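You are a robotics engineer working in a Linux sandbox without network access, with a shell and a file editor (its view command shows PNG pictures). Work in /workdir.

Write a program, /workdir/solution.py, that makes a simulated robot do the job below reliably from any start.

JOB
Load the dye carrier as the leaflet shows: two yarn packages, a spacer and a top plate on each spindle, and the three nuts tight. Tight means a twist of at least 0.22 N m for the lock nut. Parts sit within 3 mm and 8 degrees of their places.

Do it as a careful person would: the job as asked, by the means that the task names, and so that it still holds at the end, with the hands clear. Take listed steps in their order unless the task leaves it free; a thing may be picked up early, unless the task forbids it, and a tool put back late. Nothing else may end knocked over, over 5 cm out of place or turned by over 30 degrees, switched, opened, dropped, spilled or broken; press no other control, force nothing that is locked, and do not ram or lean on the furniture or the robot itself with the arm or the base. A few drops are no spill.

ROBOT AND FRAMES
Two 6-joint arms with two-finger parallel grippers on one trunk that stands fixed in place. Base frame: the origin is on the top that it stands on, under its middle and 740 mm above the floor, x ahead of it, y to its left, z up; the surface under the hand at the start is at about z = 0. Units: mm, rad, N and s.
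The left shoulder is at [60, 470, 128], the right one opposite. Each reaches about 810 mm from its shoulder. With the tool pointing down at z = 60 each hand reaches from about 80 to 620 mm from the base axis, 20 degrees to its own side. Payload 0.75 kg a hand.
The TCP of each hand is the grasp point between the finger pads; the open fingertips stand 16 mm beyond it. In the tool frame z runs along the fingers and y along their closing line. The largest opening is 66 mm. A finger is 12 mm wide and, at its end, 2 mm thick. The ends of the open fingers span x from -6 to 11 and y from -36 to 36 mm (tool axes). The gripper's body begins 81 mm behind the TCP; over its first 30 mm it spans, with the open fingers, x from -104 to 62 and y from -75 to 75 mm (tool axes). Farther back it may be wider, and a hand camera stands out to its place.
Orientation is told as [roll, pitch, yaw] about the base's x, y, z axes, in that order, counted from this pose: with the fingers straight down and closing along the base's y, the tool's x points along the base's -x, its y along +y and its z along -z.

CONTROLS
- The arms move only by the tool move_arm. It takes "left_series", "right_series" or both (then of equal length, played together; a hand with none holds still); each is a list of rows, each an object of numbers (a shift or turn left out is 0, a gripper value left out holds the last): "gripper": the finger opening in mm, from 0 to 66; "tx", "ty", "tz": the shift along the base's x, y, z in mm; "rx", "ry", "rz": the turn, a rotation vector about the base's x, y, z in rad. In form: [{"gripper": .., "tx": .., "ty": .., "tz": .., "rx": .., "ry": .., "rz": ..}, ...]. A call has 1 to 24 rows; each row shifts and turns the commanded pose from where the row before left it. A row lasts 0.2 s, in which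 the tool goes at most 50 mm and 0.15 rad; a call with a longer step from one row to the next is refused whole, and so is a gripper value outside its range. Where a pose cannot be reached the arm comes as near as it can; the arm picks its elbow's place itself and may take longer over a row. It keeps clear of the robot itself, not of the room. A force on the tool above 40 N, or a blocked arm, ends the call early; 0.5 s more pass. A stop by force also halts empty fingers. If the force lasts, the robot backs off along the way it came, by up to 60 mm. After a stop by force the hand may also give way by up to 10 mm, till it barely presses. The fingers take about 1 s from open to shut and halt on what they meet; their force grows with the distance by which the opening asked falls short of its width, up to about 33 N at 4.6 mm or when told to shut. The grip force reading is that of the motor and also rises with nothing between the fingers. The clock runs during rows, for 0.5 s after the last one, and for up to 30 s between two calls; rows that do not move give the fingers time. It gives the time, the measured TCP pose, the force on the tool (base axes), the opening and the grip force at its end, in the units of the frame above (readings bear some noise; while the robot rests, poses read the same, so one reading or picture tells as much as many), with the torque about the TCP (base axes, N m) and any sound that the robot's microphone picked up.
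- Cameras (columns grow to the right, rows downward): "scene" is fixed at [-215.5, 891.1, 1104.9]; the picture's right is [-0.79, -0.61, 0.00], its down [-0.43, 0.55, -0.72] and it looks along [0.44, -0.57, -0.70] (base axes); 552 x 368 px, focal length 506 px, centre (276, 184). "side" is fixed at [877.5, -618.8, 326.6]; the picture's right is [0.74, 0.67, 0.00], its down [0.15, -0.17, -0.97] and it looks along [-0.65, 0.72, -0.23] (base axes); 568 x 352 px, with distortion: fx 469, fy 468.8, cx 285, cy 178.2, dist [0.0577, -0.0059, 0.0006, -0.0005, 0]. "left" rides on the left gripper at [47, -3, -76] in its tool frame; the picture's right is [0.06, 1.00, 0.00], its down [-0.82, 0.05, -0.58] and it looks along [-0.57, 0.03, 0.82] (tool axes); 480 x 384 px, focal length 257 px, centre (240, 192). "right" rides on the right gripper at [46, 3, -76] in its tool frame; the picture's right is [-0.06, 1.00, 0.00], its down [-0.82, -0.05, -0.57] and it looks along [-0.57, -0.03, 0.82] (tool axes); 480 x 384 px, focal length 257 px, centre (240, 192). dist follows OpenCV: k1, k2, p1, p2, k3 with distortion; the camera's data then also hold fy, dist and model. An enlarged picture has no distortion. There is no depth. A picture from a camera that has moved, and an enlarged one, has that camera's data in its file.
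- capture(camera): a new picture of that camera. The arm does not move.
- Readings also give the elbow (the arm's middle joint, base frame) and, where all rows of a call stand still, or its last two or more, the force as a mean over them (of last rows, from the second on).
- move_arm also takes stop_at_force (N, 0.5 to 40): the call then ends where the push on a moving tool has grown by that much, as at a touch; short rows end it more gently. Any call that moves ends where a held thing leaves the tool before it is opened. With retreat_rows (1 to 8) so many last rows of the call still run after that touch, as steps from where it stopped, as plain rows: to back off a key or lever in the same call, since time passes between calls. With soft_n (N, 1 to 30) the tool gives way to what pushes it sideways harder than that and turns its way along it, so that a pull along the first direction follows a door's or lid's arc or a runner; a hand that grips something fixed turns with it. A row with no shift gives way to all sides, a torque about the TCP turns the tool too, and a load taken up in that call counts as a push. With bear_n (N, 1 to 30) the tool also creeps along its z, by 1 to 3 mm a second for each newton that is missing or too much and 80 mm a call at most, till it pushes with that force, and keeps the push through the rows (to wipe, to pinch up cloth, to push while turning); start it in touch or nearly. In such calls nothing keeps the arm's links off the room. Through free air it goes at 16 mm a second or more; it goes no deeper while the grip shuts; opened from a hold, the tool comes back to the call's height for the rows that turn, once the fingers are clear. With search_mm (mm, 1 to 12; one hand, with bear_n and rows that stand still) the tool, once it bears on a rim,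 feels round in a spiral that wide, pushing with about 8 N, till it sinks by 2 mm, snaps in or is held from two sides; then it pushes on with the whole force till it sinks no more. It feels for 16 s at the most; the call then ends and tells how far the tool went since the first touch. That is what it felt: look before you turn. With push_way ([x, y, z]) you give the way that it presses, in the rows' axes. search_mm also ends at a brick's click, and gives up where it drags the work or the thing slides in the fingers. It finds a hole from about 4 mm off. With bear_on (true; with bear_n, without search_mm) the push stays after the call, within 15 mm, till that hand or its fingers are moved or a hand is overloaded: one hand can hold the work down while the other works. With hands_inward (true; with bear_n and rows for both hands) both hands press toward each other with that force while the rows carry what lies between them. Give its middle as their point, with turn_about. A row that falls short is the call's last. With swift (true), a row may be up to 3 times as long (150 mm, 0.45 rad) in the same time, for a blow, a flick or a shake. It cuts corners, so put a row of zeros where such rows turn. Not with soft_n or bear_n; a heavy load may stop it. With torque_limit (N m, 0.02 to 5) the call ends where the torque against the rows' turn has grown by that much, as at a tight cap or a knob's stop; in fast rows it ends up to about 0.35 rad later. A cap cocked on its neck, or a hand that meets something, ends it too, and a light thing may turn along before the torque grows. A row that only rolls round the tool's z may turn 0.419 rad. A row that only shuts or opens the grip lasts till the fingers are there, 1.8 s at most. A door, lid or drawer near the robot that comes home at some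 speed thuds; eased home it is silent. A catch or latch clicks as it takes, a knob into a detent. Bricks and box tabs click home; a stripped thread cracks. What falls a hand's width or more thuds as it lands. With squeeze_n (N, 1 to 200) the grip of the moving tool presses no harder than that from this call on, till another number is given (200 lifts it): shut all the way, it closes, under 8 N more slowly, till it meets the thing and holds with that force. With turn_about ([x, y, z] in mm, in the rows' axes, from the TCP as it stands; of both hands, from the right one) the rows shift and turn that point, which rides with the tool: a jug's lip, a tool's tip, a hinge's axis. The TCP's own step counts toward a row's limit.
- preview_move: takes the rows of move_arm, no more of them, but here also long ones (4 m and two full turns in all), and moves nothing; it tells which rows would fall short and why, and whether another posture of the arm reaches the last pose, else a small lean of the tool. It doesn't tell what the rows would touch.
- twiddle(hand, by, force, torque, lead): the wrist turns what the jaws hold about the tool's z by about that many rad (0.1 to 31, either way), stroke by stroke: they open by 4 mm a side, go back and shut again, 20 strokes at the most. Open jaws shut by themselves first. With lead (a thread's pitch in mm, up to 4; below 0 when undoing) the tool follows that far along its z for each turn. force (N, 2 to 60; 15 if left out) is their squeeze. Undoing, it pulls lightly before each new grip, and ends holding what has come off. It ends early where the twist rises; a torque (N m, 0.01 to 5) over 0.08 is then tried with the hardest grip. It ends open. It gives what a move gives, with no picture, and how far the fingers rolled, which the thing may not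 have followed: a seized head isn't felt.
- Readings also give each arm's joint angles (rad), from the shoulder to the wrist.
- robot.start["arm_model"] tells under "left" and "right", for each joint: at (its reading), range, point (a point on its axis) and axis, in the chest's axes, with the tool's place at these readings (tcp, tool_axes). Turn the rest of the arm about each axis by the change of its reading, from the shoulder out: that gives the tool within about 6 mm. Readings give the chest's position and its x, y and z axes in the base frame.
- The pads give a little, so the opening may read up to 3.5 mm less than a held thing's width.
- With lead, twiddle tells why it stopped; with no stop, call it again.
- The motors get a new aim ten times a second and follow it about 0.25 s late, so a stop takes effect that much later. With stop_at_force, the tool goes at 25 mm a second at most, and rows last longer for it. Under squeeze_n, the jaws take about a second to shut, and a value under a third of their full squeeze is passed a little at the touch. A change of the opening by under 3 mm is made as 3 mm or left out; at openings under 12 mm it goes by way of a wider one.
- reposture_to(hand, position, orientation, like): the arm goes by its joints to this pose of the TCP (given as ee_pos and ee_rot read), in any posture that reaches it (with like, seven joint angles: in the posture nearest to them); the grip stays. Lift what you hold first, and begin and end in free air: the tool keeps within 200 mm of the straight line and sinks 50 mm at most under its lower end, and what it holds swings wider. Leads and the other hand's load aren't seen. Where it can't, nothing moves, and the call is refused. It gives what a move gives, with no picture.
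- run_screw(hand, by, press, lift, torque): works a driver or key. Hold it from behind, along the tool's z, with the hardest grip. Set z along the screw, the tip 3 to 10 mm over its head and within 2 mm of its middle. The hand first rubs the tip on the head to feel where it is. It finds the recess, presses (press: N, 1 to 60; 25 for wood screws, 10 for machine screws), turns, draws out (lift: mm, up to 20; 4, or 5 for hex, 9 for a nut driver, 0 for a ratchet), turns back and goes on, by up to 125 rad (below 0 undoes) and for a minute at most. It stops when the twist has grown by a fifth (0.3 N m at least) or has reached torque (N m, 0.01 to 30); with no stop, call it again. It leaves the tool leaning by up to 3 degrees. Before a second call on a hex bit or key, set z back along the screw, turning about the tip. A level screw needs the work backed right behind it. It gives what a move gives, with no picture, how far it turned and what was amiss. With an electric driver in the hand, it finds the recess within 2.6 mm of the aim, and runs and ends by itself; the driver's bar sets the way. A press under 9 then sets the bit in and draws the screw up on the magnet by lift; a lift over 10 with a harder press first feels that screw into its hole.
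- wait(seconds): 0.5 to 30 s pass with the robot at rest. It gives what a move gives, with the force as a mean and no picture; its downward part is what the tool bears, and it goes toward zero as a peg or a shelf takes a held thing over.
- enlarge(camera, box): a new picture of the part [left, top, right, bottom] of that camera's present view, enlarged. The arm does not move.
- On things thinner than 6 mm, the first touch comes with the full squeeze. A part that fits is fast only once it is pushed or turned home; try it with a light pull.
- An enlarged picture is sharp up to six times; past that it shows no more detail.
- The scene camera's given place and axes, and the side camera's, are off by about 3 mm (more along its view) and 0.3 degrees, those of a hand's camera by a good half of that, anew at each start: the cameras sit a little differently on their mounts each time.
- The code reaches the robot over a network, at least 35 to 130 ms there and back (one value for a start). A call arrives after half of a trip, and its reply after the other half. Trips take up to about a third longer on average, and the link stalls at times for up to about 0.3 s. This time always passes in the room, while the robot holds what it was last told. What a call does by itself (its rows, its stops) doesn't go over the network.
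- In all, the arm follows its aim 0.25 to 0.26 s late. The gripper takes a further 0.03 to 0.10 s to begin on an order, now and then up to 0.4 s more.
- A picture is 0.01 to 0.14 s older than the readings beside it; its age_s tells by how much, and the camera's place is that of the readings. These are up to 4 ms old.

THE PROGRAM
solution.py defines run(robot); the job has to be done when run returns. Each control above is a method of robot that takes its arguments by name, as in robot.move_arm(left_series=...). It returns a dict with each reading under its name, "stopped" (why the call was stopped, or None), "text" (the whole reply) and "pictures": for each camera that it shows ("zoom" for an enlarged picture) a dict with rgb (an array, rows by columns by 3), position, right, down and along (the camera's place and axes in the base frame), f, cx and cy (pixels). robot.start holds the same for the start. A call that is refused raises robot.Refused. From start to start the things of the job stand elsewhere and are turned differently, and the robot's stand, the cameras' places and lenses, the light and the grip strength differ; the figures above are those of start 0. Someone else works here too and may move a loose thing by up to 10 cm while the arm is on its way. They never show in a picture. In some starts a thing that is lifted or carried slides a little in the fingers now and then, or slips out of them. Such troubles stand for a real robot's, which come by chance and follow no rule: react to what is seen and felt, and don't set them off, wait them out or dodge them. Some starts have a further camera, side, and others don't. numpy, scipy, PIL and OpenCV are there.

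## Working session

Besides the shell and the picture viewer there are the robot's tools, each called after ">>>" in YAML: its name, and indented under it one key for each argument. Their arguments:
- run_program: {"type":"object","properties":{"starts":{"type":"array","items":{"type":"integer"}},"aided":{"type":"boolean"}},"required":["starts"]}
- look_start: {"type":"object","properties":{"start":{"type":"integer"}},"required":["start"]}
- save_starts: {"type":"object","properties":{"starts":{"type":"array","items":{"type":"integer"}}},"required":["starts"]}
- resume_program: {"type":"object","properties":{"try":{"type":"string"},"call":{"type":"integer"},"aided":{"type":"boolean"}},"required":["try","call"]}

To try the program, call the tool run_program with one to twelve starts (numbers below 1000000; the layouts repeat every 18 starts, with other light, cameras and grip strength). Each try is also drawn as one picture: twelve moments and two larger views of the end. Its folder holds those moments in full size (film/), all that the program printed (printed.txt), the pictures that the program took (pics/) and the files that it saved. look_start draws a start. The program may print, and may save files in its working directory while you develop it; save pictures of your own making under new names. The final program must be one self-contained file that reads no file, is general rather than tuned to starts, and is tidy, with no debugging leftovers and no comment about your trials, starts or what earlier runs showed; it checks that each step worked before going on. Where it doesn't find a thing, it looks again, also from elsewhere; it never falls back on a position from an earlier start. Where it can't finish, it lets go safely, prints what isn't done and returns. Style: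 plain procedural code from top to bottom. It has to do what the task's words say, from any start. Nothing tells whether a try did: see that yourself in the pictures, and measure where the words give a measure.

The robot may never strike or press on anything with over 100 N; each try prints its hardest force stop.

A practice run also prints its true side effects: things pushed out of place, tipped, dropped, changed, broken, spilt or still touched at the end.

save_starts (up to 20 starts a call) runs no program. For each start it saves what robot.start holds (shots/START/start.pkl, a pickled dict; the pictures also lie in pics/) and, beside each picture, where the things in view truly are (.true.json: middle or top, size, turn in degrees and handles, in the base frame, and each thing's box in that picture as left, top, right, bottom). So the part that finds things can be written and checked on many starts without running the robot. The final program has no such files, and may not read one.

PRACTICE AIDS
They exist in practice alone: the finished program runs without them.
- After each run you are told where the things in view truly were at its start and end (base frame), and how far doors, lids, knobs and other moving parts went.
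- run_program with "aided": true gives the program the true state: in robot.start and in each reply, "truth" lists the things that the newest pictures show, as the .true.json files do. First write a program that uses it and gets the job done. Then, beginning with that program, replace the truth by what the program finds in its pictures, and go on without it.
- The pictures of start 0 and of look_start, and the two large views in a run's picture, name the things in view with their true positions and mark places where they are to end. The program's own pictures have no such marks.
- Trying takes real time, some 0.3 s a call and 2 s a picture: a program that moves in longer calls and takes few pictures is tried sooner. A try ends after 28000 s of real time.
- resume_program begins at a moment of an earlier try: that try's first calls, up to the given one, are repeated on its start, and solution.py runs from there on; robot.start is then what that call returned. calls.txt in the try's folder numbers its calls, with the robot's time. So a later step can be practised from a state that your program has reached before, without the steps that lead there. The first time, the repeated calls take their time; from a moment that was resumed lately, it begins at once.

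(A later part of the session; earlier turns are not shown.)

View /workdir/v/s.png

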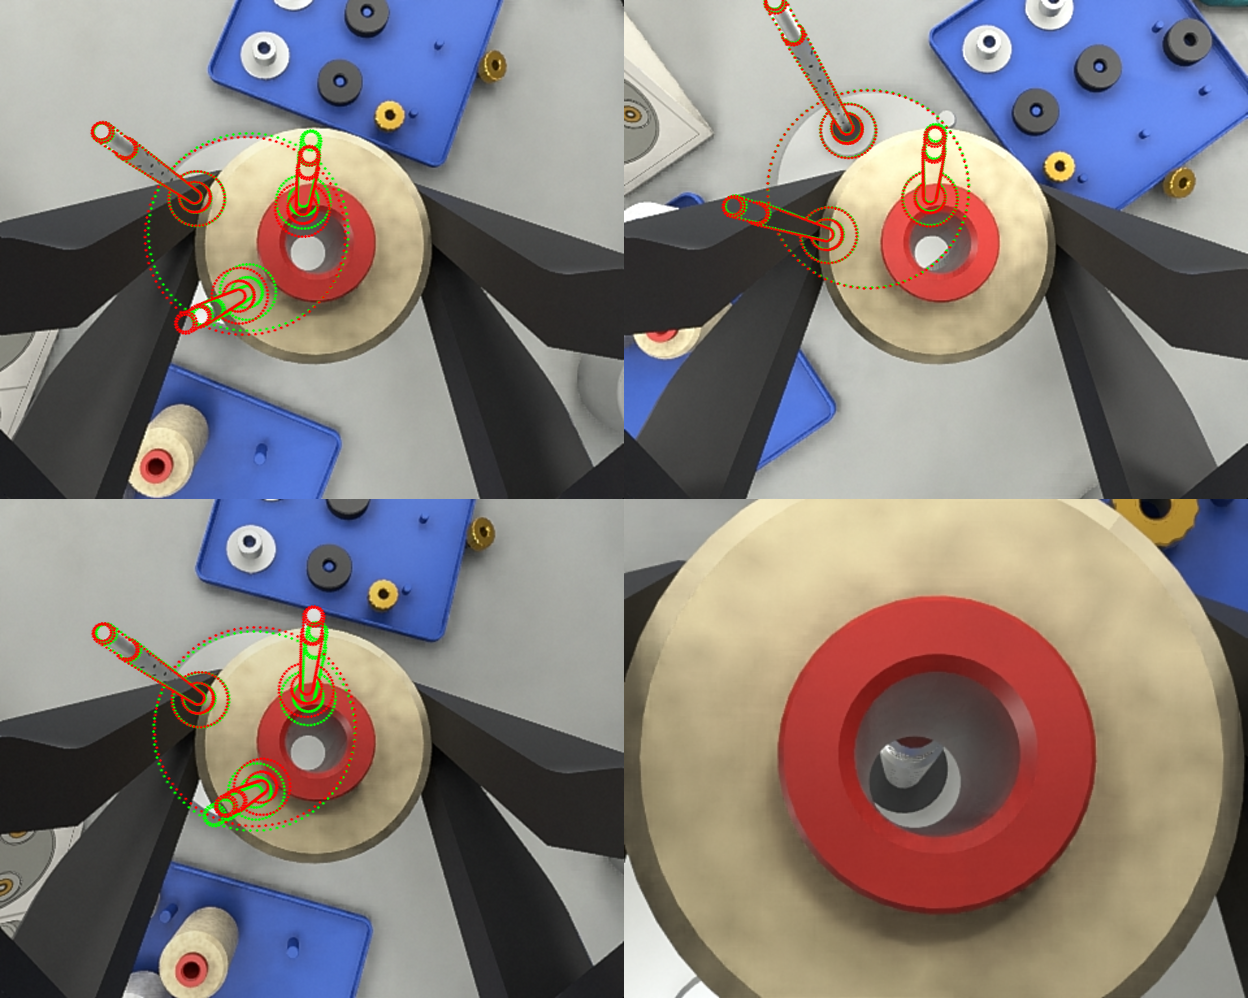

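```bash
cd /workdir; ls; wc -l src/*; cat build.sh; cat src/p0_head.py src/p1_arm.py
```

```text
a1.py
a2.py
a3.py
a4.py
a5.py
a6.py
build.sh
d_survey.py
devlib.py
dump.py
dv.py
geo.py
kin.py
m1.py
mkresume.py
mot0.py
mot1.py
pics
rd.py
reach.py
runs
shots
solution.py
src
src_v1
src_v2
src_v3
start0
summ.py
t_c7.py
t_cal.py
t_cal2.py
t_cal3.py
t_cal4.py
t_cal5.py
t_cal6.py
t_car.py
t_first.py
t_hand.py
t_nut.py
t_plan.py
t_tilt.py
t_turn.py
t_zone.py
t_zone2.py
t_zone3.py
tw.py
v
vis0.py
    28 src/p0_head.py
   300 src/p1_arm.py
   221 src/p2_plan.py
   400 src/p3_vision.py
   152 src/p4_measure.py
   249 src/p5_job.py
   188 src/p6_nuts.py
    25 src/p7_run.py
    58 src/x_aided.py
    27 src/x_log.py
    42 src/x_one.py
    22 src/x_probe.py
    10 src/x_state.py
    17 src/x_survey.py
     7 src/x_tight.py
    34 src/x_tight2.py
    35 src/x_zone.py
  1815 total
#!/bin/bash
# dev build: all parts + logging (+ extra files)
cd /workdir/src; cat p*.py "$@" x_log.py > ../solution.py; cd ..; python3 -c "import solution"
"""Load the dye carrier: cotton packages, spacers, polyester packages, top plates and lock nuts.

Lengths are in mm and angles in rad, in the base frame unless a name or comment says otherwise.
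"""
import cv2
import numpy as np
from scipy.optimize import least_squares
from scipy.spatial.transform import Rotation

UP = np.array([0.0, 0.0, 1.0])
HANDS = ('left', 'right')

# The parts in the leaflet's order. A part's place is the middle of its top face.
ORDER = ('cotton', 'spacer', 'polyester', 'plate', 'nut')
HEIGHT = {'cotton': 60, 'spacer': 10, 'polyester': 44, 'plate': 14, 'nut': 15}
RADIUS = {'cotton': 27, 'spacer': 23, 'polyester': 27, 'plate': 25, 'nut': 15}
GRIP_WIDTH = {'cotton': 52.3, 'spacer': 44.4, 'polyester': 52.3, 'plate': 22.8, 'nut': 28.5}
OPENING = {'cotton': 66, 'spacer': 56, 'polyester': 66, 'plate': 36, 'nut': 42}
SEATED_TOP = {'washer': 31, 'cotton': 91, 'spacer': 101, 'polyester': 145, 'plate': 159, 'nut': 184}
TRAY_FLOOR = 5
SPINDLE_TIP = 180
SPINDLE_CIRCLE = 58
CARRIER_RADIUS = 94

ARM = {}
WORLD = {}


# ---------------------------------------------------------------- kinematics
# Joint vectors hold waist, shoulder, elbow, forearm roll, wrist pitch and wrist roll, with signs
# chosen so that both arms share one model.

MOVING_JOINTS = [0, 1, 3, 4, 5, 6]
FINGERS_DOWN = np.diag([-1.0, 1.0, -1.0])
DEAD_BAND = np.array([3.0, 17.0, 9.0, 4.0, 4.0, 4.0]) * 1e-3
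WAIST_LIMIT = 1.34


def norm(v):
    return float(np.linalg.norm(v))


def unit(v):
    return np.asarray(v, float) / norm(v)


def turn(vector):
    return cv2.Rodrigues(np.asarray(vector, float))[0]


def turn_vector(matrix):
    return Rotation.from_matrix(matrix).as_rotvec()


def turn_onto(a, b):
    """The smallest rotation that takes the unit vector a to the unit vector b."""
    cross = np.cross(a, b)
    if norm(cross) < 1e-9:
        return np.eye(3) if a @ b > 0 else np.diag([1.0, -1.0, -1.0])
    return turn(unit(cross) * np.arctan2(norm(cross), a @ b))


def about_y(a):
    c, s = np.cos(a), np.sin(a)
    return np.array([[c, 0, s], [0, 1, 0], [-s, 0, c]])


def about_z(a):
    c, s = np.cos(a), np.sin(a)
    return np.array([[c, -s, 0], [s, c, 0], [0, 0, 1]])


def wrapped(a):
    return (a + np.pi) % (2 * np.pi) - np.pi


def set_up_arm(start, hand):
    model = start['arm_model'][hand]
    points = np.array(model['point']) + start['chest position']
    side = np.sign(model['axis'][0][2])
    signs = np.array([side, 1, 1, side, 1, side])
    limits = np.sort(np.array(model['range'])[MOVING_JOINTS] * signs[:, None], axis=1)
    limits[0] = -WAIST_LIMIT, WAIST_LIMIT
    upper = points[3] - points[1]
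    ARM[hand] = arm = {
        'signs': signs,
        'limits': limits,
        'shoulder': points[1],
        'upper': norm(upper),
        'lean': np.arccos(unit(upper)[2]) - model['at'][1],
        'fore': norm(points[5] - points[3]),
        'hand': norm(np.array(model['tcp']) + start['chest position'] - points[5]),
        'offsets': np.zeros(6),
        'mount': np.zeros(6),
        'backlash': 0.0,
        'slack': 0.0,
        'side': np.zeros(6),
        'lag': np.c_[[0, 0.012, 0.003, 0, 0, 0], [0, 6e-5, 1e-5, 0, 0, 0], DEAD_BAND],
        'lag_doubt': np.array([np.diag([0.008, gain, 0.3 * band]) ** 2 for gain, band in
                               zip([0, 5e-5, 4e-5, 1e-4, 1e-4, 0], DEAD_BAND)]),
        'opening': start[hand + '_gripper_width'],
        'held': None,
    }
    arm['joints'] = np.array(start[hand + '_joint angles'])[MOVING_JOINTS] * signs
    arm['command'] = arm['joints'].copy()


def forward(hand, q):
    """TCP, tool axes, elbow and wrist for the joint vector q."""
    arm = ARM[hand]
    waist = about_z(q[0])
    elbow = arm['shoulder'] + arm['upper'] * (waist @ about_y(q[1] + arm['lean']))[:, 2]
    fore = waist @ about_y(q[1] + q[2])
    wrist = elbow + arm['fore'] * fore[:, 2]
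    axes = fore @ about_z(q[3]) @ about_y(q[4]) @ about_z(q[5])
    return wrist + arm['hand'] * axes[:, 2], axes, elbow, wrist


def inverse(hand, tcp, axes, near=None):
    """The elbow-up joint vector for a tool pose, or None where the arm is too short."""
    arm = ARM[hand]
    reach = tcp - arm['hand'] * axes[:, 2] - arm['shoulder']
    a, b, d = arm['upper'], arm['fore'], norm(reach)
    if not abs(a - b) + 1 < d < a + b:
        return None
    waist = np.arctan2(reach[1], reach[0])
    upper = np.arctan2(norm(reach[:2]), reach[2]) - np.arccos((a * a + d * d - b * b) / (2 * a * d))
    fore = upper + np.arccos((d * d - a * a - b * b) / (2 * a * b))
    m = (about_z(waist) @ about_y(fore)).T @ axes
    q = np.array([waist, upper - arm['lean'], fore - upper + arm['lean'], np.arctan2(m[1, 2], m[0, 2]),
                  np.arccos(np.clip(m[2, 2], -1, 1)), np.arctan2(m[2, 1], -m[2, 0])])
    return q if near is None else near + wrapped(q - near)


def correction(hand):
    """What has to be added to the joint readings to give the true joint angles."""
    arm = ARM[hand]
    return arm['offsets'] - [arm['backlash'] * arm['slack'], 0, 0, 0, 0, 0]


def true_joints(hand):
    return ARM[hand]['joints'] + correction(hand)


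def tool_pose(hand):
    return forward(hand, true_joints(hand))[:2]


def limit_margin(hand, q):
    """How far the true joint vector q stays from the joints' stops."""
    reading = q - ARM[hand]['offsets']
    limits = ARM[hand]['limits']
    return min((reading - limits[:, 0]).min(), (limits[:, 1] - reading).min())


def elbow_bend(hand, q):
    return q[2] - ARM[hand]['lean'] - max(ARM[hand]['offsets'][2], 0)


# ---------------------------------------------------------------- motion
# The soft joints rest off their command by a sag, which grows with the lever of the arm's weight,
# and by a friction band. Both are learned from every move and added to the next command.

def lag_terms(hand, q, side):
    tcp, axes, elbow, wrist = forward(hand, q)
    outward = about_z(q[0])[:, 0]
    weight = wrist + 80 * axes[:, 2]
    fall = np.cross(weight - wrist, -UP)
    pitch_axis = axes @ about_z(-q[5])[:, 1]
    levers = [0, ((weight + elbow) / 2 - ARM[hand]['shoulder']) @ outward * 1.4 - 300,
              (weight - elbow) @ outward - 280, fall @ unit(wrist - elbow), fall @ pitch_axis, 0]
    return np.c_[np.ones(6), levers, -side]


def command_for(hand, q, side):
    arm = ARM[hand]
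    aim = q - (lag_terms(hand, q, side) * arm['lag']).sum(axis=1)
    return np.clip(aim, arm['limits'][:, 0] + 0.004, arm['limits'][:, 1] - 0.004)


def learn_lag(hand, travels):
    arm = ARM[hand]
    terms = lag_terms(hand, arm['joints'], arm['side'])
    for j, travel in enumerate(travels):
        doubt = arm['lag_doubt'][j]
        doubt += np.diag([0.0007 + 0.004 * min(abs(travel), 1), 0, 0.0002]) ** 2
        if travel * arm['side'][j] > 0.002:
            gain = doubt @ terms[j] / (terms[j] @ doubt @ terms[j] + 0.002 ** 2)
            surprise = arm['joints'][j] - arm['command'][j] - terms[j] @ arm['lag'][j]
            arm['lag'][j] += gain * np.clip(surprise, -0.025, 0.025)
            doubt -= np.outer(gain, terms[j] @ doubt)


def take_readings(reply):
    for hand, arm in ARM.items():
        q = np.array(reply[hand + '_joint angles'])[MOVING_JOINTS] * arm['signs']
        arm['slack'] = np.clip(arm['slack'] + (q[0] - arm['joints'][0]) / max(arm['backlash'], 1e-3), -1, 1)
        arm['joints'] = q
        arm['opening'] = reply[hand + '_gripper_width']
        arm['torque'] = np.array(reply[hand + '_ft_torque'])
        arm['force'] = np.array(reply[hand + '_ft_force'])
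    return reply


def reading_for(hand, q):
    """The joint readings at which the arm will truly stand at q, coming from where it is."""
    arm = ARM[hand]
    travel = q[0] - true_joints(hand)[0]
    slack = np.sign(travel) if abs(travel) > 0.001 else arm['slack']
    return q - arm['offsets'] + [arm['backlash'] * slack, 0, 0, 0, 0, 0]


def command_joints(robot, hand, command):
    tcp, axes = forward(hand, command)[:2]
    return take_readings(robot.reposture_to(
        hand=hand, position=tcp.tolist(),
        orientation=Rotation.from_matrix(axes @ FINGERS_DOWN).as_euler('xyz').tolist(),
        like=np.insert(command * ARM[hand]['signs'], 2, 0).tolist()))


def finish_move(robot, hand, reply, command, side):
    """Note the arm's new command and tell whether the move ran to its end.

    A move that is cut short leaves the command unknown, so the arm is then told to stay where it is.
    """
    arm = ARM[hand]
    arrived = not reply['stopped'] and 'out of reach' not in reply['text']
    arm['side'] = side * arrived
    arm['command'] = command if arrived else command_for(hand, arm['joints'], arm['side'])
    if not arrived:
        note('STOP', hand, reply['stopped'], [line for line in reply['text'].split('\n') if 'reach' in line])
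        try:
            command_joints(robot, hand, arm['command'])
        except robot.Refused:
            note('refused to stay')
            arm['command'] = arm['joints'].copy()
    return arrived


def rows_between(a, b):
    shift, spin = b[0] - a[0], turn_vector(b[1] @ a[1].T)
    count = int(max(norm(shift) / 49, norm(spin) / 0.147)) + 1
    return [dict(zip(('tx', 'ty', 'tz', 'rx', 'ry', 'rz'), (np.r_[shift, spin] / count).tolist()))
            for _ in range(count)]


def follow(robot, hand, path, free=True, opening=None, **options):
    """Move through a list of true joint vectors. `free` says that the hand touches nothing."""
    arm = ARM[hand]
    before = goal = arm['joints']
    command, side = arm['command'], arm['side']
    rows = [] if opening is None else [{'gripper': opening}]
    for q in path:
        reading = reading_for(hand, q)
        side = np.where(np.abs(reading - goal) > 0.0015 / len(path), np.sign(reading - goal), side)
        aim = command_for(hand, reading, side)
        rows += rows_between(forward(hand, command), forward(hand, aim))
        goal, command = reading, aim
    rows.append({})
    for first in range(0, len(rows), 24):
        reply = take_readings(robot.move_arm(**{hand + '_series': rows[first:first + 24]}, **options))
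        if not finish_move(robot, hand, reply, command, side):
            return False
    if free:
        learn_lag(hand, goal - before)
    return True


def joint_line(a, b, step):
    return list(np.linspace(a, b, int(np.abs(b - a).max() / step) + 2)[1:])


def swing(robot, hand, q):
    """Go quickly to the true joint vector q; shoulder and elbow rather end too high than too low."""
    arm = ARM[hand]
    goal = reading_for(hand, q)
    travel = np.where(np.abs(goal - arm['joints']) > 0.06, goal - arm['joints'], 0)
    side = np.where(travel, np.sign(travel), [0, -1, -1, 0, 0, 0])
    command = command_for(hand, goal, side)
    try:
        reply = command_joints(robot, hand, command)
    except robot.Refused:
        note('refused', hand, arm['joints'], command)
        return follow(robot, hand, joint_line(true_joints(hand), q, 0.09))
    if not finish_move(robot, hand, reply, command, side):
        return False
    learn_lag(hand, travel)
    return True


def glide(robot, hand, tcp, axes=None, step=30, free=True, opening=None):
    """Move the tool along a straight line, `step` mm a row, as far as the arm reaches."""
    origin, start_axes = tool_pose(hand)
    spin = np.zeros(3) if axes is None else turn_vector(axes @ start_axes.T)
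    count = int(max(norm(tcp - origin) / step, norm(spin) / 0.11)) + 1
    shares = np.arange(1, count + 1) / count
    if count > 1:
        shares = np.insert(shares, -1, 1 - 0.3 / count)
    path = [true_joints(hand)]
    for share in shares:
        q = inverse(hand, origin + share * (tcp - origin), turn(share * spin) @ start_axes, path[-1])
        if q is None or np.abs(q - path[-1]).max() > 0.8:
            break
        path.append(q)
    return follow(robot, hand, path[1:], free, opening) and len(path) > len(shares)


def creep(robot, hand, tcp, axes, sides=None):
    """Come down on a pose with each joint arriving from a set side, so that its friction repeats.

    Without `sides` they are those that the joints keep on the way further down. Gives the sides.
    """
    q = inverse(hand, tcp, axes, true_joints(hand))
    lower = inverse(hand, tcp - 10 * UP, axes, q)
    if q is None or lower is None:
        return sides
    if sides is None:
        sides = np.where(lower - q > [0, -0.002, 0, 0, 0, 0], 1, -1)
    run_up = sides * np.maximum(np.abs(lower - q), 0.01)
    path = joint_line(true_joints(hand), q - run_up, 0.05) + [q - share * run_up for share in (1, 0.55, 0.2, 0)]
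    if follow(robot, hand, path, free=False):
        ARM[hand]['lag'][:, 0] += 0.6 * np.clip(true_joints(hand) - q, -0.015, 0.015)
    note('  creep', (true_joints(hand) - q) * 1e3, tool_pose(hand)[0] - tcp)
    return sides


def set_fingers(robot, hand, opening):
    take_readings(robot.move_arm(**{hand + '_series': [{'gripper': opening}]}, squeeze_n=200))
```

```bash
cd /workdir; cat src/p2_plan.py src/p3_vision.py
```

```text
# ---------------------------------------------------------------- clearance and choice of poses

LIFT = 85
BESIDE_PART = (80, 35)
BESIDE_SPINDLE = (32, 60)
HOVER = 9


def box_points(x, y, z):
    """Points on the faces of a box, at most 12 mm apart."""
    grid = np.stack(np.meshgrid(*[np.linspace(a, b, int(abs(b - a) / 12) + 2) for a, b in (x, y, z)]), -1)
    inside = np.zeros(grid.shape[:3], bool)
    inside[1:-1, 1:-1, 1:-1] = True
    return grid[~inside]


HAND_BODY = np.vstack([
    box_points((-25, 25), (-76, 76), (-98, -72)),
    box_points((-28, 28), (-32, 32), (-235, -98)),
    box_points((-105, -55), (-25, 25), (-145, -83)),
    box_points((-55, 62), (-22, 22), (-111, -81)),
    box_points((25, 62), (-18, 18), (-95, -62)),
])


def finger_points(opening):
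    points = []
    for z in np.linspace(16, -62, 9):
        share = min((16 - z) / 61, 1)
        for x in np.linspace(-6 - 18 * share, 6 + 24 * share, 5):
            for y in opening / 2 + np.linspace(0, 2 + 30 * share, 3):
                points += [(x, y, z), (x, -y, z)]
    return np.array(points)


def obstacles(without=None):
    """Everything the hand has to keep off, as upright cylinders (x, y, radius, top)."""
    found = [(0, 0, 35, 900), (0, 0, 65, 70)] + WORLD['clutter']
    found += [(*arm['shoulder'][:2], radius, top) for arm in ARM.values() for radius, top in ((105, 20), (70, 170))]
    for part in WORLD['loose']:
        if part is not without:
            half = HEIGHT[part['kind']] / 2
            middle, lean = part['top'] - half * part['axis'], norm(part['axis'][:2])
            radius = RADIUS[part['kind']]
            found.append((*middle[:2], radius + half * lean, middle[2] + half * abs(part['axis'][2]) + radius * lean))
    if WORLD['spindles'] is not None:
        found.append((*WORLD['spindles'].mean(axis=0), CARRIER_RADIUS, SEATED_TOP['washer']))
        for place, stack in zip(WORLD['spindles'], WORLD['stacks']):
            found.append((*place, 7, SPINDLE_TIP))
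            found += [(*place, RADIUS[kind], top) for kind, top in stack.items()]
    return np.array(found, float)


def gap(points, cylinders):
    """The least gap between the points and the cylinders, 99 at the most."""
    low, high = points.min(axis=0), points.max(axis=0)
    apart = np.maximum(low[:2] - cylinders[:, :2], cylinders[:, :2] - high[:2]).max(axis=1) - cylinders[:, 2]
    near = cylinders[np.maximum(apart, low[2] - cylinders[:, 3]) < 99]
    sideways = np.hypot(points[:, :1] - near[:, 0], points[:, 1:2] - near[:, 1]) - near[:, 2]
    return np.maximum(sideways, points[:, 2:] - near[:, 3]).min(initial=99)


def clearance(hand, q, cylinders, fingers):
    """The least gap between the hand and its surroundings; a tray's rim counts as being everywhere."""
    tcp, axes, elbow, wrist = forward(hand, q)
    body, tips = HAND_BODY @ axes.T + tcp, fingers @ axes.T + tcp
    forearm = np.linspace(wrist, elbow, 12)
    return min(gap(body, cylinders), gap(tips, cylinders) + 2, gap(forearm, cylinders) - 35, body[:, 2].min() - 14)


def planned_grip(kind, tilt):
    """A part's top and axis in the tool frame, for a tool that leans so that its camera is over the bore."""
    if kind in ('cotton', 'polyester'):
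        along, depth = max(47 / np.tan(tilt) - 76, -8), 12
    else:
        along, depth = 11, {'spacer': 0.5, 'plate': 0.5, 'nut': 3}[kind]
    axis = np.array([np.sin(tilt), 0, -np.cos(tilt)])
    return {'kind': kind, 'top': np.array([0, 0, along]) + depth * axis, 'axis': axis}


def pose_holding(grip, top, heading, axis=UP):
    """The tool pose that has the gripped part's top and axis there, the fingers pointing along `heading`."""
    upright = turn_onto(grip['axis'], UP)
    axes = turn_onto(UP, axis) @ about_z(heading - np.arctan2(upright[1, 2], upright[0, 2])) @ upright
    return top - axes @ grip['top'], axes


def pose_over_part(grip, part, heading, height, back=0):
    top = part['top'] + height * part['axis'] - back * about_z(heading)[:, 0]
    return pose_holding(grip, top, heading, part['axis'])


def pose_over_spindle(grip, index, heading, height, back=0):
    top = np.r_[WORLD['spindles'][index], SPINDLE_TIP + height + HEIGHT[grip['kind']]]
    return pose_holding(grip, top - back * about_z(heading)[:, 0], heading)


def posture_cost(hand, q):
    """Zero for an easy posture, rising near full stretch, a straight wrist, a joint's stop or the arm's foot."""
    if q is None or limit_margin(hand, q) < 0.05 or elbow_bend(hand, q) < 0.25 or q[4] < 0.2 or abs(q[3]) > 2:
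        return np.inf
    tcp, _, _, wrist = forward(hand, q)
    line = np.linspace(tcp, wrist, 6) - ARM[hand]['shoulder']
    from_foot = np.hypot(np.hypot(*line[:, :2].T), np.maximum(line[:, 2] + 20, 0)).min()
    return (40 * max(0.65 - elbow_bend(hand, q), 0) + 25 * max(0.6 - q[4], 0)
            + 60 * max(0.15 - limit_margin(hand, q), 0) + 2 * max(155 - from_foot, 0))


def shunning(heading, shunned):
    """A cost for having the fingers close along the same line as in an attempt that failed."""
    return sum(40 * np.cos(heading - other) ** 12 for other in shunned)


def plan_release(hand, grip, index, shunned=()):
    """The best way to bring a part down on a spindle: (cost, heading, height of its top at release)."""
    kind, place = grip['kind'], WORLD['spindles'][index]
    outward = np.arctan2(*(place - ARM[hand]['shoulder'][:2])[::-1])
    cylinders, fingers = obstacles(), finger_points(OPENING[kind])
    own = np.hypot(*(cylinders[:, :2] - place).T) < 1
    cylinders = cylinders[~own | (cylinders[:, 2] < 10)]
    best = (np.inf, None, None)
    for swerve in np.radians([10, 14, 20, 28, 36, 44, 52, 60, 70, 80]):
        for heading in (outward + swerve, outward - swerve):
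            way = [inverse(hand, *pose_over_spindle(grip, index, heading, *offset))
                   for offset in ((HOVER + 8,), BESIDE_SPINDLE)]
            cost = max(posture_cost(hand, q) for q in way)
            if cost == np.inf or np.ptp(way, axis=0)[5] > 1:
                continue
            cost += 4 * swerve + shunning(heading, shunned)
            for height in np.arange(SEATED_TOP[kind], SPINDLE_TIP + HEIGHT[kind] - 8, 5):
                if cost + 0.25 * (height - SEATED_TOP[kind]) >= best[0]:
                    break
                q = inverse(hand, *pose_holding(grip, np.r_[place, height], heading))
                if posture_cost(hand, q) < np.inf and clearance(hand, q, cylinders, fingers) > 7:
                    best = (cost + 0.25 * (height - SEATED_TOP[kind]), heading, height)
    return best


def plan_grasp(hand, grip, part, wrist_roll):
    """The best heading to grip a part from: (cost, heading)."""
    cylinders, fingers = obstacles(part), finger_points(OPENING[part['kind']])
    best = (np.inf, None)
    for heading in np.radians(np.arange(0, 360, 7.5)):
        way = [inverse(hand, *pose_over_part(grip, part, heading, *offset)) for offset in ((0,), (LIFT,), BESIDE_PART)]
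        cost = max(posture_cost(hand, q) for q in way)
        if cost == np.inf or np.ptp(way, axis=0)[5] > 1:
            continue
        q = way[0]
        cost += 1.2 * abs(q[5] - wrist_roll) + 2 * abs(q[3]) + shunning(heading, part.get('shunned', ()))
        tcp, axes, _, wrist = forward(hand, q)
        cost += 0.3 * max(wrist[0] - max(part['top'][0], 380), 0)
        cost += 3 * max(5 - gap(fingers @ axes.T + tcp, WORLD['rims']), 0)
        if cost < best[0]:
            room = min(clearance(hand, q, cylinders, fingers) for q in way)
            cost += 2 * max(12 - room, 0) if room > 3 else np.inf
            best = min(best, (cost, heading), key=lambda choice: choice[0])
    return best


def plan_transfer(kind, index):
    """The cheapest way to take a loose part to a spindle: (cost, hand, part, grip, heading of the grasp)."""
    best = (np.inf, None, None, None, None)
    for hand in HANDS:
        side = np.sign(ARM[hand]['shoulder'][1])
        for tilt in (30, 33, 36, 39, 42):
            grip = planned_grip(kind, np.radians(tilt))
            cost, heading, height = plan_release(hand, grip, index)
            cost += 0.7 * (tilt - 30)
            for part in WORLD['loose']:
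                across = 10 * (side * part['top'][1] < 0)
                if part['kind'] == kind and cost + across < best[0]:
                    q = inverse(hand, *pose_holding(grip, np.r_[WORLD['spindles'][index], height], heading))
                    extra, grasp = plan_grasp(hand, grip, part, q[5])
                    if cost + across + extra < best[0]:
                        best = (cost + across + extra, hand, part, grip, grasp)
    return best


def path_risk(hand, a, b):
    """How much the joints' straight way from a to b grazes things, given that the arm may sag."""
    arm = ARM[hand]
    cylinders, points = obstacles() + (0, 0, 0, 16), finger_points(arm['opening'])
    if arm['held']:
        kind, top, axis = (arm['held'][key] for key in ('kind', 'top', 'axis'))
        rim = np.vstack([circle(top - depth * axis, axis, share * RADIUS[kind], 16)
                         for depth in (0, HEIGHT[kind] / 2, HEIGHT[kind]) for share in (0.3, 0.65, 1)])
        points = np.vstack([points, rim])
    return sum(max(12 - clearance(hand, q, cylinders, points), 0) ** 2 for q in joint_line(a, b, 0.04))


def circle(centre, axis, radius, count):
    angles = np.arange(count) * 2 * np.pi / count
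    return centre + radius * np.c_[np.cos(angles), np.sin(angles), 0 * angles] @ turn_onto(UP, axis).T


def raised(hand, q, height):
    """The pose q with its TCP at least that high, drawn toward the shoulder if the arm is too short."""
    tcp, axes = forward(hand, q)[:2]
    inward = unit(np.r_[ARM[hand]['shoulder'][:2] - tcp[:2], 0])
    for back in range(0, 200, 10):
        high = inverse(hand, np.r_[tcp[:2], max(tcp[2], height)] + back * inward, axes, q)
        if high is not None and elbow_bend(hand, high) > 0.3:
            limits = ARM[hand]['limits'] + ARM[hand]['offsets'][:, None]
            return np.clip(high, limits[:, 0] + 0.04, limits[:, 1] - 0.04)
    return q


def travel(robot, hand, goal):
    """Go to the true joint vector `goal`, over raised way points where the direct way is not clear."""
    start = true_joints(hand)
    routes = [[goal]]
    for height in (170, 240, 280, 320):
        first, last = raised(hand, start, height), raised(hand, goal, height)
        routes += [[first, goal], [last, goal], [first, last, goal]]
    best = (np.inf, None)
    for route in sorted(routes, key=len):
        if best[0] > 10 * len(route):
            risk = 10 * len(route) + sum(path_risk(hand, a, b) for a, b in zip([start] + route, route))
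            best = min(best, (risk, route), key=lambda choice: choice[0])
    if best[0] > 30: note('travel', hand, len(best[1]), best[0])
    return all(swing(robot, hand, q) for q in best[1])
# ---------------------------------------------------------------- pictures

BLURS = (8.0, 4.0, 2.0, 1.0)


def make_view(hand, picture):
    """A hand camera's picture with the arm's state, the pixels free of the fingers and its edges."""
    arm = ARM[hand]
    tcp, axes = forward(hand, arm['joints'])[:2]
    given = Rotation.from_matrix(np.c_[picture['right'], picture['down'], picture['along']]).as_matrix()
    view = {'hand': hand, 'joints': arm['joints'].copy(), 'slack': arm['slack'], 'jitter': np.zeros(6),
            'mount': (axes.T @ (picture['position'] - tcp), axes.T @ given),
            'rgb': np.asarray(picture['rgb'], np.float32), 'f': picture['f'],
            'centre': np.array([picture['cx'], picture['cy']]) - 0.5}
    view['free'] = np.ones(view['rgb'].shape[:2], np.float32)
    fingers = (finger_points(arm['opening']) - view['mount'][0]) @ view['mount'][1]
    for points in (fingers[0::2], fingers[1::2]):
        points = points[points[:, 2] > 8]
        pixels = view['centre'] + view['f'] * points[:, :2] / points[:, 2:]
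        cv2.fillConvexPoly(view['free'], cv2.convexHull(pixels.astype(np.int32)), 0)
    view['edges'] = edge_fields(view['rgb'], view['free'])
    place_camera(view)
    return view


def place_camera(view):
    """Set the camera's true place and axes from the arm's present calibration."""
    arm = ARM[view['hand']]
    q = view['joints'] + view['jitter'] + arm['offsets'] - [arm['backlash'] * view['slack'], 0, 0, 0, 0, 0]
    tcp, axes = view['tool'] = forward(view['hand'], q)[:2]
    view['eye'] = tcp + axes @ (view['mount'][0] + arm['mount'][:3])
    view['axes'] = axes @ view['mount'][1] @ turn(arm['mount'][3:])


def project(view, points):
    local = (points - view['eye']) @ view['axes']
    return view['centre'] + view['f'] * local[..., :2] / np.maximum(local[..., 2:], 1e-3)


def point_at_height(view, pixel, height):
    ray = view['axes'] @ np.r_[(pixel - view['centre']) / view['f'], 1]
    return view['eye'] + ray * (height - view['eye'][2]) / ray[2]


def sample(image, pixels):
    pixels = np.clip(pixels, -9, 9000).astype(np.float32)
    return cv2.remap(image, pixels if pixels.ndim == 3 else pixels[None], None, cv2.INTER_LINEAR)


def edge_fields(rgb, free):
    """Thinned colour edges as vectors of their doubled angle, blurred from coarse to fine."""
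    smooth = cv2.GaussianBlur(rgb, (0, 0), 0.8)
    dx, dy = (cv2.Scharr(smooth, -1, *way) / 32 for way in ((1, 0), (0, 1)))
    cos, sin = (dx * dx - dy * dy).mean(axis=2), 2 * (dx * dy).mean(axis=2)
    power = np.hypot(cos, sin) + 1e-6
    angle = np.arctan2(sin, cos) / 2
    pixels = np.dstack(np.indices(power.shape)[::-1])
    across = np.dstack([np.cos(angle), np.sin(angle)])
    ridge = (power >= sample(power, pixels + across)) & (power > sample(power, pixels - across))
    strength = np.sqrt(power)
    weight = ridge * free * strength / (strength + 2 + 3 * np.median(strength))
    field = np.dstack([cos, sin]) * (weight / power)[..., None]
    return {blur: cv2.GaussianBlur(field, (0, 0), blur) * np.float32(2.5 * blur) for blur in BLURS}


# ---------------------------------------------------------------- fitting shapes to edges
# A shape is a list of upright tubes (x, y, bore, radius, low, high) and of circles (x, y, z, radius).

PROFILE = {
    'cotton': [(12.5, 0.3, 4), (24, 4, 56), (27, 7, 53)],
    'polyester': [(12.5, 0.3, 4), (24, 4, 40), (27, 7, 37)],
    'spacer': [(23, 0.5, 9.5)],
    'plate': [(11.85, 0.3, 11), (25, 11, 12.5)],
    'nut': [(14.35, 0.5, 10)],
}
BORE = {'cotton': 6.5, 'polyester': 6.5, 'spacer': 6.5, 'plate': 6.5, 'nut': 5.4}
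CHAMFER = {'cotton': 1.2, 'polyester': 1.2, 'spacer': 1.0, 'plate': 0.5, 'nut': 0.85}
RIM = ([(0, 0, -1, CARRIER_RADIUS, 4, 24)], [])
WASHER = ([(0, 0, -1, 14, -3, 0), (0, 0, -1, 6, 0, 20)], [(0, 0, -7, 26)])
TIP = ([(0, 0, -1, 5, -23, -1)], [(0, 0, 0, 4)])


def part_shape(kind, x=0, y=0, z=0):
    bore, chamfer = BORE[kind], CHAMFER[kind]
    tubes = [(x, y, bore, radius, z - low, z - high) for radius, high, low in PROFILE[kind]]
    return tubes, [(x, y, z, bore + chamfer), (x, y, z - chamfer, bore), (x, y, z + chamfer - HEIGHT[kind], bore)]
< truncated lines 308-325 >
...d([RIM] + [spindle_shape(stack, x, y) for (x, y, _), stack in zip(spindle_offsets(0), WORLD['stacks'])])


def unhidden(points, eye, tubes):
    """Which points can be seen from the eye past all the tubes."""
    seen = np.ones(len(points), bool)
    rays = eye - points
    for x, y, bore, radius, low, high in tubes:
        shares = np.clip(np.sort((np.array([low, high]) - points[:, 2:]) / (rays[:, 2:] + 1e-9), axis=1), 0, 1)
        start = points[:, :2] - (x, y)
        nearest = -(start * rays[:, :2]).sum(axis=1) / ((rays[:, :2] ** 2).sum(axis=1) + 1e-9)
        apart = [np.hypot(*(start + share[:, None] * rays[:, :2]).T)
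                 for share in (np.clip(nearest, *shares.T), *shares.T)]
        seen &= ~((shares[:, 1] > shares[:, 0] + 1e-4) & (apart[0] < radius - 0.02)
                  & (np.maximum(*apart[1:]) > bore + 0.02))
    return seen


def outline(shape, eye):
    """Points and directions of the shape's edges that can be seen from the eye, in the shape's frame."""
    tubes, circles = shape
    points, ways = [], []
    for x, y, z, radius in circles + [(x, y, z, radius) for x, y, _, radius, *ends in tubes for z in ends]:
        rim = circle(np.zeros(3), UP, 1, int(10 * np.sqrt(radius)))
        points.append((x, y, z) + radius * rim)
        ways.append(np.cross(UP, rim))
    for x, y, _, radius, low, high in tubes:
        away, count = norm(eye[:2] - (x, y)), int((high - low) / 4)
        if away > radius and count:
            for side in (-1, 1):
                angle = np.arctan2(eye[1] - y, eye[0] - x) + side * np.arccos(radius / away)
                foot = (x, y, 0) + radius * about_z(angle)[:, 0]
                points.append(foot + np.linspace(low, high, count + 2)[1:-1, None] * UP)
                ways.append(np.tile(UP, (count, 1)))
    points, ways = np.vstack(points), np.vstack(ways)
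    seen = unhidden(points, eye, tubes)
    return points[seen], ways[seen]


def edge_match(views, shape, place, frame, steps, blur):
    """The summed edge strength along the shape for each step (shift, turn), its points in sight and in all."""
    total, in_sight, count = np.zeros(len(steps)), 0, 0
    turns = Rotation.from_rotvec(steps[:, 3:]).as_matrix() @ frame
    middle = steps.mean(axis=0)
    for view in views:
        points, ways = outline(shape, (view['eye'] - place - middle[:3]) @ turn(middle[3:]) @ frame)
        to_camera = (turns.transpose(0, 2, 1) @ view['axes']).astype(np.float32)
        local = points.astype(np.float32) @ to_camera + ((place + steps[:, None, :3] - view['eye']) @ view['axes'])
        flat = local[..., :2] / np.maximum(local[..., 2:], 1)
        pixels = view['centre'] + view['f'] * flat
        way = ways @ to_camera.mean(axis=0)
        way = way[:, :2] - flat.mean(axis=0) * way[:, 2:]
        angle = 2 * np.arctan2(way[:, 1], way[:, 0])
        field = sample(view['edges'][blur], pixels)
        total -= field[..., 0] @ np.cos(angle) + field[..., 1] @ np.sin(angle)
        in_sight += sample(view['free'], pixels.mean(axis=0)).sum()
        count += len(points)
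    return total, in_sight, count


def fit_shape(views, shape, place, frame, spread, count=240):
    """Search about a pose, `spread` wide in each of its six numbers, for the best match with the edges.

    Gives the place, the frame, the mean edge strength of the points in sight and their share of all.
    """
    spread = np.asarray(spread, float)
    reach = max(norm(spread[:2]) * view['f'] / norm(place - view['eye']) for view in views)
    random = np.random.default_rng(0)
    mean, root = np.zeros(6), np.eye(6)
    for blur in [blur for blur in BLURS if blur < max(reach / 2, 2.1)]:
        for _ in range(4):
            draws = random.standard_normal((count // 2, 6)) @ root.T
            draws = mean + np.vstack([draws, -draws])
            score = edge_match(views, shape, place, frame, draws * spread, blur)[0]
            best = draws[np.argsort(0.3 * (draws ** 2).sum(axis=1) - score)[:count // 10]]
            root = np.linalg.cholesky((best - mean).T @ (best - mean) / len(best) + 0.05 * root @ root.T)
            mean = best.mean(axis=0)
    step = mean * spread
    score, in_sight, points = edge_match(views, shape, place, frame, step[None], BLURS[-1])
    return place + step[:3], turn(step[3:]) @ frame, score[0] / max(in_sight, 1), in_sight / max(points, 1)


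def fit_part(views, kind, top, axis=UP, shift=3.0, rise=3.0, lean=0.12, count=240):
    spread = [shift, shift, rise, lean, lean, 0]
    top, frame, quality, in_sight = fit_shape(views, part_shape(kind), top, turn_onto(UP, axis), spread, count)
    return {'kind': kind, 'top': top, 'axis': frame[:, 2], 'quality': quality, 'in_sight': in_sight}


# ---------------------------------------------------------------- finding parts by colour

def ramp(value, low, high):
    return np.clip((value - low) / (high - low), 0, 1)


def colour_rings(view, kind):
    """What a part looks like from above, as (likeness of each pixel, inner radius, outer radius)."""
    red, green, blue = view['rgb'].transpose(2, 0, 1) / 255
    light = view['rgb'].max(axis=2) / 255
    is_red = ramp((red - np.maximum(green, blue)) / (light + 0.08), 0.2, 0.35)
    is_blue = ramp((blue - np.maximum(red, green)) / (light + 0.08), 0.15, 0.3)
    is_pale = ramp(red, 0.3, 0.45) * (1 - is_blue)
    if kind == 'cotton':
        return [(is_red, 7, 12), (is_pale * (1 - is_red), 15, 23)]
    if kind == 'polyester':
        return [(is_blue, 7, 12), (is_pale, 15, 23)]
    if kind == 'spacer':
        is_dark = (1 - ramp(light, 0.42, 0.55)) * (1 - is_blue) * (1 - ramp(green - red, 0.05, 0.1))
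        return [(is_dark, 9, 21), (np.maximum(is_blue, ramp(light, 0.35, 0.5)), 26, 31)]
    is_hole = np.maximum(is_blue, ramp(cv2.dilate(light, np.ones((15, 15))) - light, 0.08, 0.2))
    is_gold = ramp((np.minimum(red, 1.25 * green) - blue) / (light + 0.08), 0.3, 0.45)
    if kind == 'plate':
        is_metal = is_pale * (1 - is_red) * (1 - is_gold)
        return [(is_metal, 8, 11), (is_metal, 12, 19), (is_hole, 0, 4)]
    is_gold = np.maximum(is_gold, ramp(green, 0.95, 0.99))
    return [(is_gold, 7, 13), (1 - is_gold, 18, 22)]


def colour_candidates(view, kind):
    """Places in the work area where the colours fit a part that stands on a tray or on the table."""
    cell = 1.5
    grid = np.stack(np.broadcast_arrays(np.arange(20, 600, cell)[:, None], np.arange(-560, 560, cell),
                                        HEIGHT[kind] + TRAY_FLOOR - 1), axis=-1)
    pixels = project(view, grid)
    free, likeness = sample(view['free'], pixels), 1
    for image, inner, outer in colour_rings(view, kind):
        half = int(outer / cell) + 1
        radii = cell * np.hypot(*np.mgrid[-half:half + 1, -half:half + 1])
        ring = ((radii >= inner) & (radii <= outer)).astype(np.float32)
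        ring /= ring.sum()
        likeness *= (cv2.filter2D(sample(image, pixels) * free, -1, ring)
                     / np.maximum(cv2.filter2D(free, -1, ring), 0.7))
    likeness = cv2.GaussianBlur(likeness, (0, 0), 1)
    found = []
    while likeness.max() > 0.62 and len(found) < 12:
        i, j = np.unravel_index(likeness.argmax(), likeness.shape)
        found.append(grid[i, j])
        cv2.circle(likeness, (int(j), int(i)), 16, 0, -1)
    return found


def sight_parts(view):
    """The loose parts in a picture, as sightings (view, kind, pixel of the top's middle)."""
    fits = [fit_part([view], kind, top, shift=2, rise=6, count=120)
            for kind in ORDER if missing(kind) for top in colour_candidates(view, kind)]
    return [(view, part['kind'], project(view, part['top']))
            for part in fits if part['quality'] > 0.38 and part['in_sight'] > 0.6]


def missing(kind):
    return sum(kind not in stack for stack in WORLD['stacks'])


def find_carrier(views, near_yaw):
    """Search the work area for the carrier's rim, then for its turn: (middle, yaw, quality)."""
    spindle = spindle_shape(min(WORLD['stacks'], key=len))
    yaws = near_yaw + np.radians(np.arange(-60, 60, 2))
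    steps = np.array([(x, y, 0, 0, 0, 0) for x in range(-220, 221, 4) for y in range(-180, 181, 4)], float)
    around = np.array([320.0, 20.0, 0.0])
    score = edge_match(views, RIM, around, np.eye(3), steps, 2.0)[0]
    fits = []
    for _ in range(2):
        step = steps[score.argmax()]
        score[np.abs(steps - step).max(axis=1) < 20] = -np.inf
        feet = np.pad(np.vstack([spindle_offsets(yaw) for yaw in yaws]), ((0, 0), (0, 3)))
        match = edge_match(views, spindle, around + step[:3], np.eye(3), feet, 2.0)[0].reshape(-1, 3).sum(axis=1)
        fits.append(fit_carrier(views, around + step[:3], yaws[match.argmax()]))
    return max(fits, key=lambda fit: fit[2])


def fit_carrier(views, middle, yaw, shift=3.0):
    middle, frame, quality, in_sight = fit_shape(views, carrier_shape(), middle, about_z(yaw),
                                                 [shift, shift, 0, 0, 0, shift / 70], 120)
    return middle, yaw + turn_vector(frame @ about_z(-yaw))[2], quality * min(in_sight * len(views) / 0.15, 1)


# ---------------------------------------------------------------- calibration
# The joints' true zeros, the waist's backlash and the cameras' mounts are found from the way the
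# same things lie in pictures taken from different postures.

CALIBRATION_SPREAD = np.r_[[0.04] * 6, [2.0] * 3, [0.004] * 3, 0.005]


def apply_calibration(numbers, views):
    for arm, own in zip(ARM.values(), numbers[:26].reshape(2, 13) * CALIBRATION_SPREAD):
        arm['offsets'], arm['mount'], arm['backlash'] = own[:6], own[6:12], own[12]
    for view in views:
        place_camera(view)


def softened(errors):
    """Residuals whose squares grow only with the logarithm, so that a false match does little harm."""
    size = (errors ** 2).sum(axis=-1, keepdims=True) / 6 + 1e-12
    return (errors * np.sqrt(np.log1p(size) / size)).ravel()


def sighted_place(sighting):
    view, kind, pixel = sighting
    return point_at_height(view, pixel, HEIGHT[kind] + TRAY_FLOOR)


def matching_pairs(first, second):
    """Pairs of sightings of the same parts in two pictures, by the shift that matches the most."""
    pairs = [(a, b) for a in first for b in second if a[1] == b[1]]
    shifts = np.array([sighted_place(a) - sighted_place(b) for a, b in pairs]).reshape(-1, 3)
    groups = [np.linalg.norm(shifts - shift, axis=1) < 14 for shift in shifts]
    worth = [group.sum() - (norm(shift) / 45) ** 2 for group, shift in zip(groups, shifts)]
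    if not pairs or max(worth) < 1.5:
        return []
    return [pair for pair, agrees in zip(pairs, groups[np.argmax(worth)]) if agrees]


def clusters(sightings):
    """Sightings grouped by part, the best attested first."""
    groups = []
    for sighting in sightings:
        for group in groups:
            if group[0][1] == sighting[1] and norm(sighted_place(group[0]) - sighted_place(sighting)) < 20:
                group.append(sighting)
                break
        else:
            groups.append([sighting])
    return sorted(groups, key=len, reverse=True)


def align_views(views, seen):
    """A first calibration that makes the pictures agree on where the parts stand."""
    pairs = [pair for i, first in enumerate(seen) for second in seen[:i] for pair in matching_pairs(first, second)]
    sightings = {id(sighting): sighting for pair in pairs for sighting in pair}

    def residuals(numbers, scale):
        apply_calibration(numbers, views)
        places = {key: sighted_place(sighting) for key, sighting in sightings.items()}
        return np.r_[numbers, softened(np.array([places[id(a)] - places[id(b)] for a, b in pairs]) / scale)]

    numbers = np.zeros(26)
    for scale in (15, 4):
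        numbers = least_squares(residuals, numbers, args=(scale,), max_nfev=8).x
    apply_calibration(numbers, views)
    return numbers


def carrier_marks(middle, yaw):
    """The middles of the three washers, then the three spindle tips."""
    return np.vstack([middle + spindle_offsets(yaw) + height * UP for height in (SEATED_TOP['washer'], SPINDLE_TIP)])


def sight_carrier_marks(view, middle, yaw):
    found = []
    for index, mark in enumerate(carrier_marks(middle, yaw)):
        if sample(view['free'], project(view, mark[None])).min() == 1:
            shape = WASHER if index < 3 else TIP
            place, _, quality, in_sight = fit_shape([view], shape, mark, np.eye(3), [2, 2, 0, 0, 0, 0], 80)
            if quality > 0.3 and in_sight > 0.7:
                found.append((view, index, project(view, place)))
    return found


def adjust_bundle(numbers, views, groups, carrier, marks):
    """Fit the calibration, the parts' places and the carrier's to all sightings together."""
    heights = np.array([HEIGHT[group[0][1]] + TRAY_FLOOR for group in groups])
    rows = [(view, 6 + index, pixel) for index, group in enumerate(groups) for view, _, pixel in group] + marks
    per_view = [(view, [row[1] for row in rows if row[0] is view],
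                 np.array([row[2] for row in rows if row[0] is view]).reshape(-1, 2)) for view in views]

    def residuals(unknown, scale):
        apply_calibration(unknown, views)
        tops = unknown[29:].reshape(-1, 3)
        places = np.vstack([carrier_marks(np.r_[unknown[26:28], 0], unknown[28]), tops])
        errors = np.vstack([project(view, places[indices]) - pixels for view, indices, pixels in per_view])
        return np.r_[unknown[:26], softened(errors / scale), softened((tops[:, 2:] - heights[:, None]) / (2 * scale))]

    tops = [np.median([sighted_place(sighting) for sighting in group], axis=0) for group in groups]
    unknown = np.r_[numbers, carrier[0][:2], carrier[1], np.ravel(tops)]
    for scale in (5, 1.5, 0.3):
        unknown = least_squares(residuals, unknown, args=(scale,), max_nfev=12).x
    apply_calibration(unknown, views)
    return unknown[:26], (np.r_[unknown[26:28], 0], unknown[28])


def calibrate(views, seen):
    """Calibrate both arms on the survey's pictures. Gives the carrier's middle and yaw, or None.

    Each hand finds the carrier by itself; making the two agree ties the arms together.
    """
    by_hand = [[view for view in views if view['hand'] == hand] for hand in HANDS]
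    if sum(map(len, seen)) < 20 or min(map(len, by_hand)) < 4:
        return None
    numbers, carrier, marks = align_views(views, seen), (np.zeros(3), 0), []
    for stage in range(3):
        groups, marks = [group for group in clusters(sum(seen, [])) if len(group) > 1], []
        for own in by_hand if stage else []:
            *carrier, quality = find_carrier(own, carrier[1]) if stage == 1 else fit_carrier(own, *carrier)
            if quality < 0.2:
                return None
            marks += [mark for view in own for mark in sight_carrier_marks(view, *carrier)]
        numbers, carrier = adjust_bundle(numbers, views, groups, carrier, marks)
    return carrier if fit_carrier(views, *carrier)[2] > 0.33 else None
```

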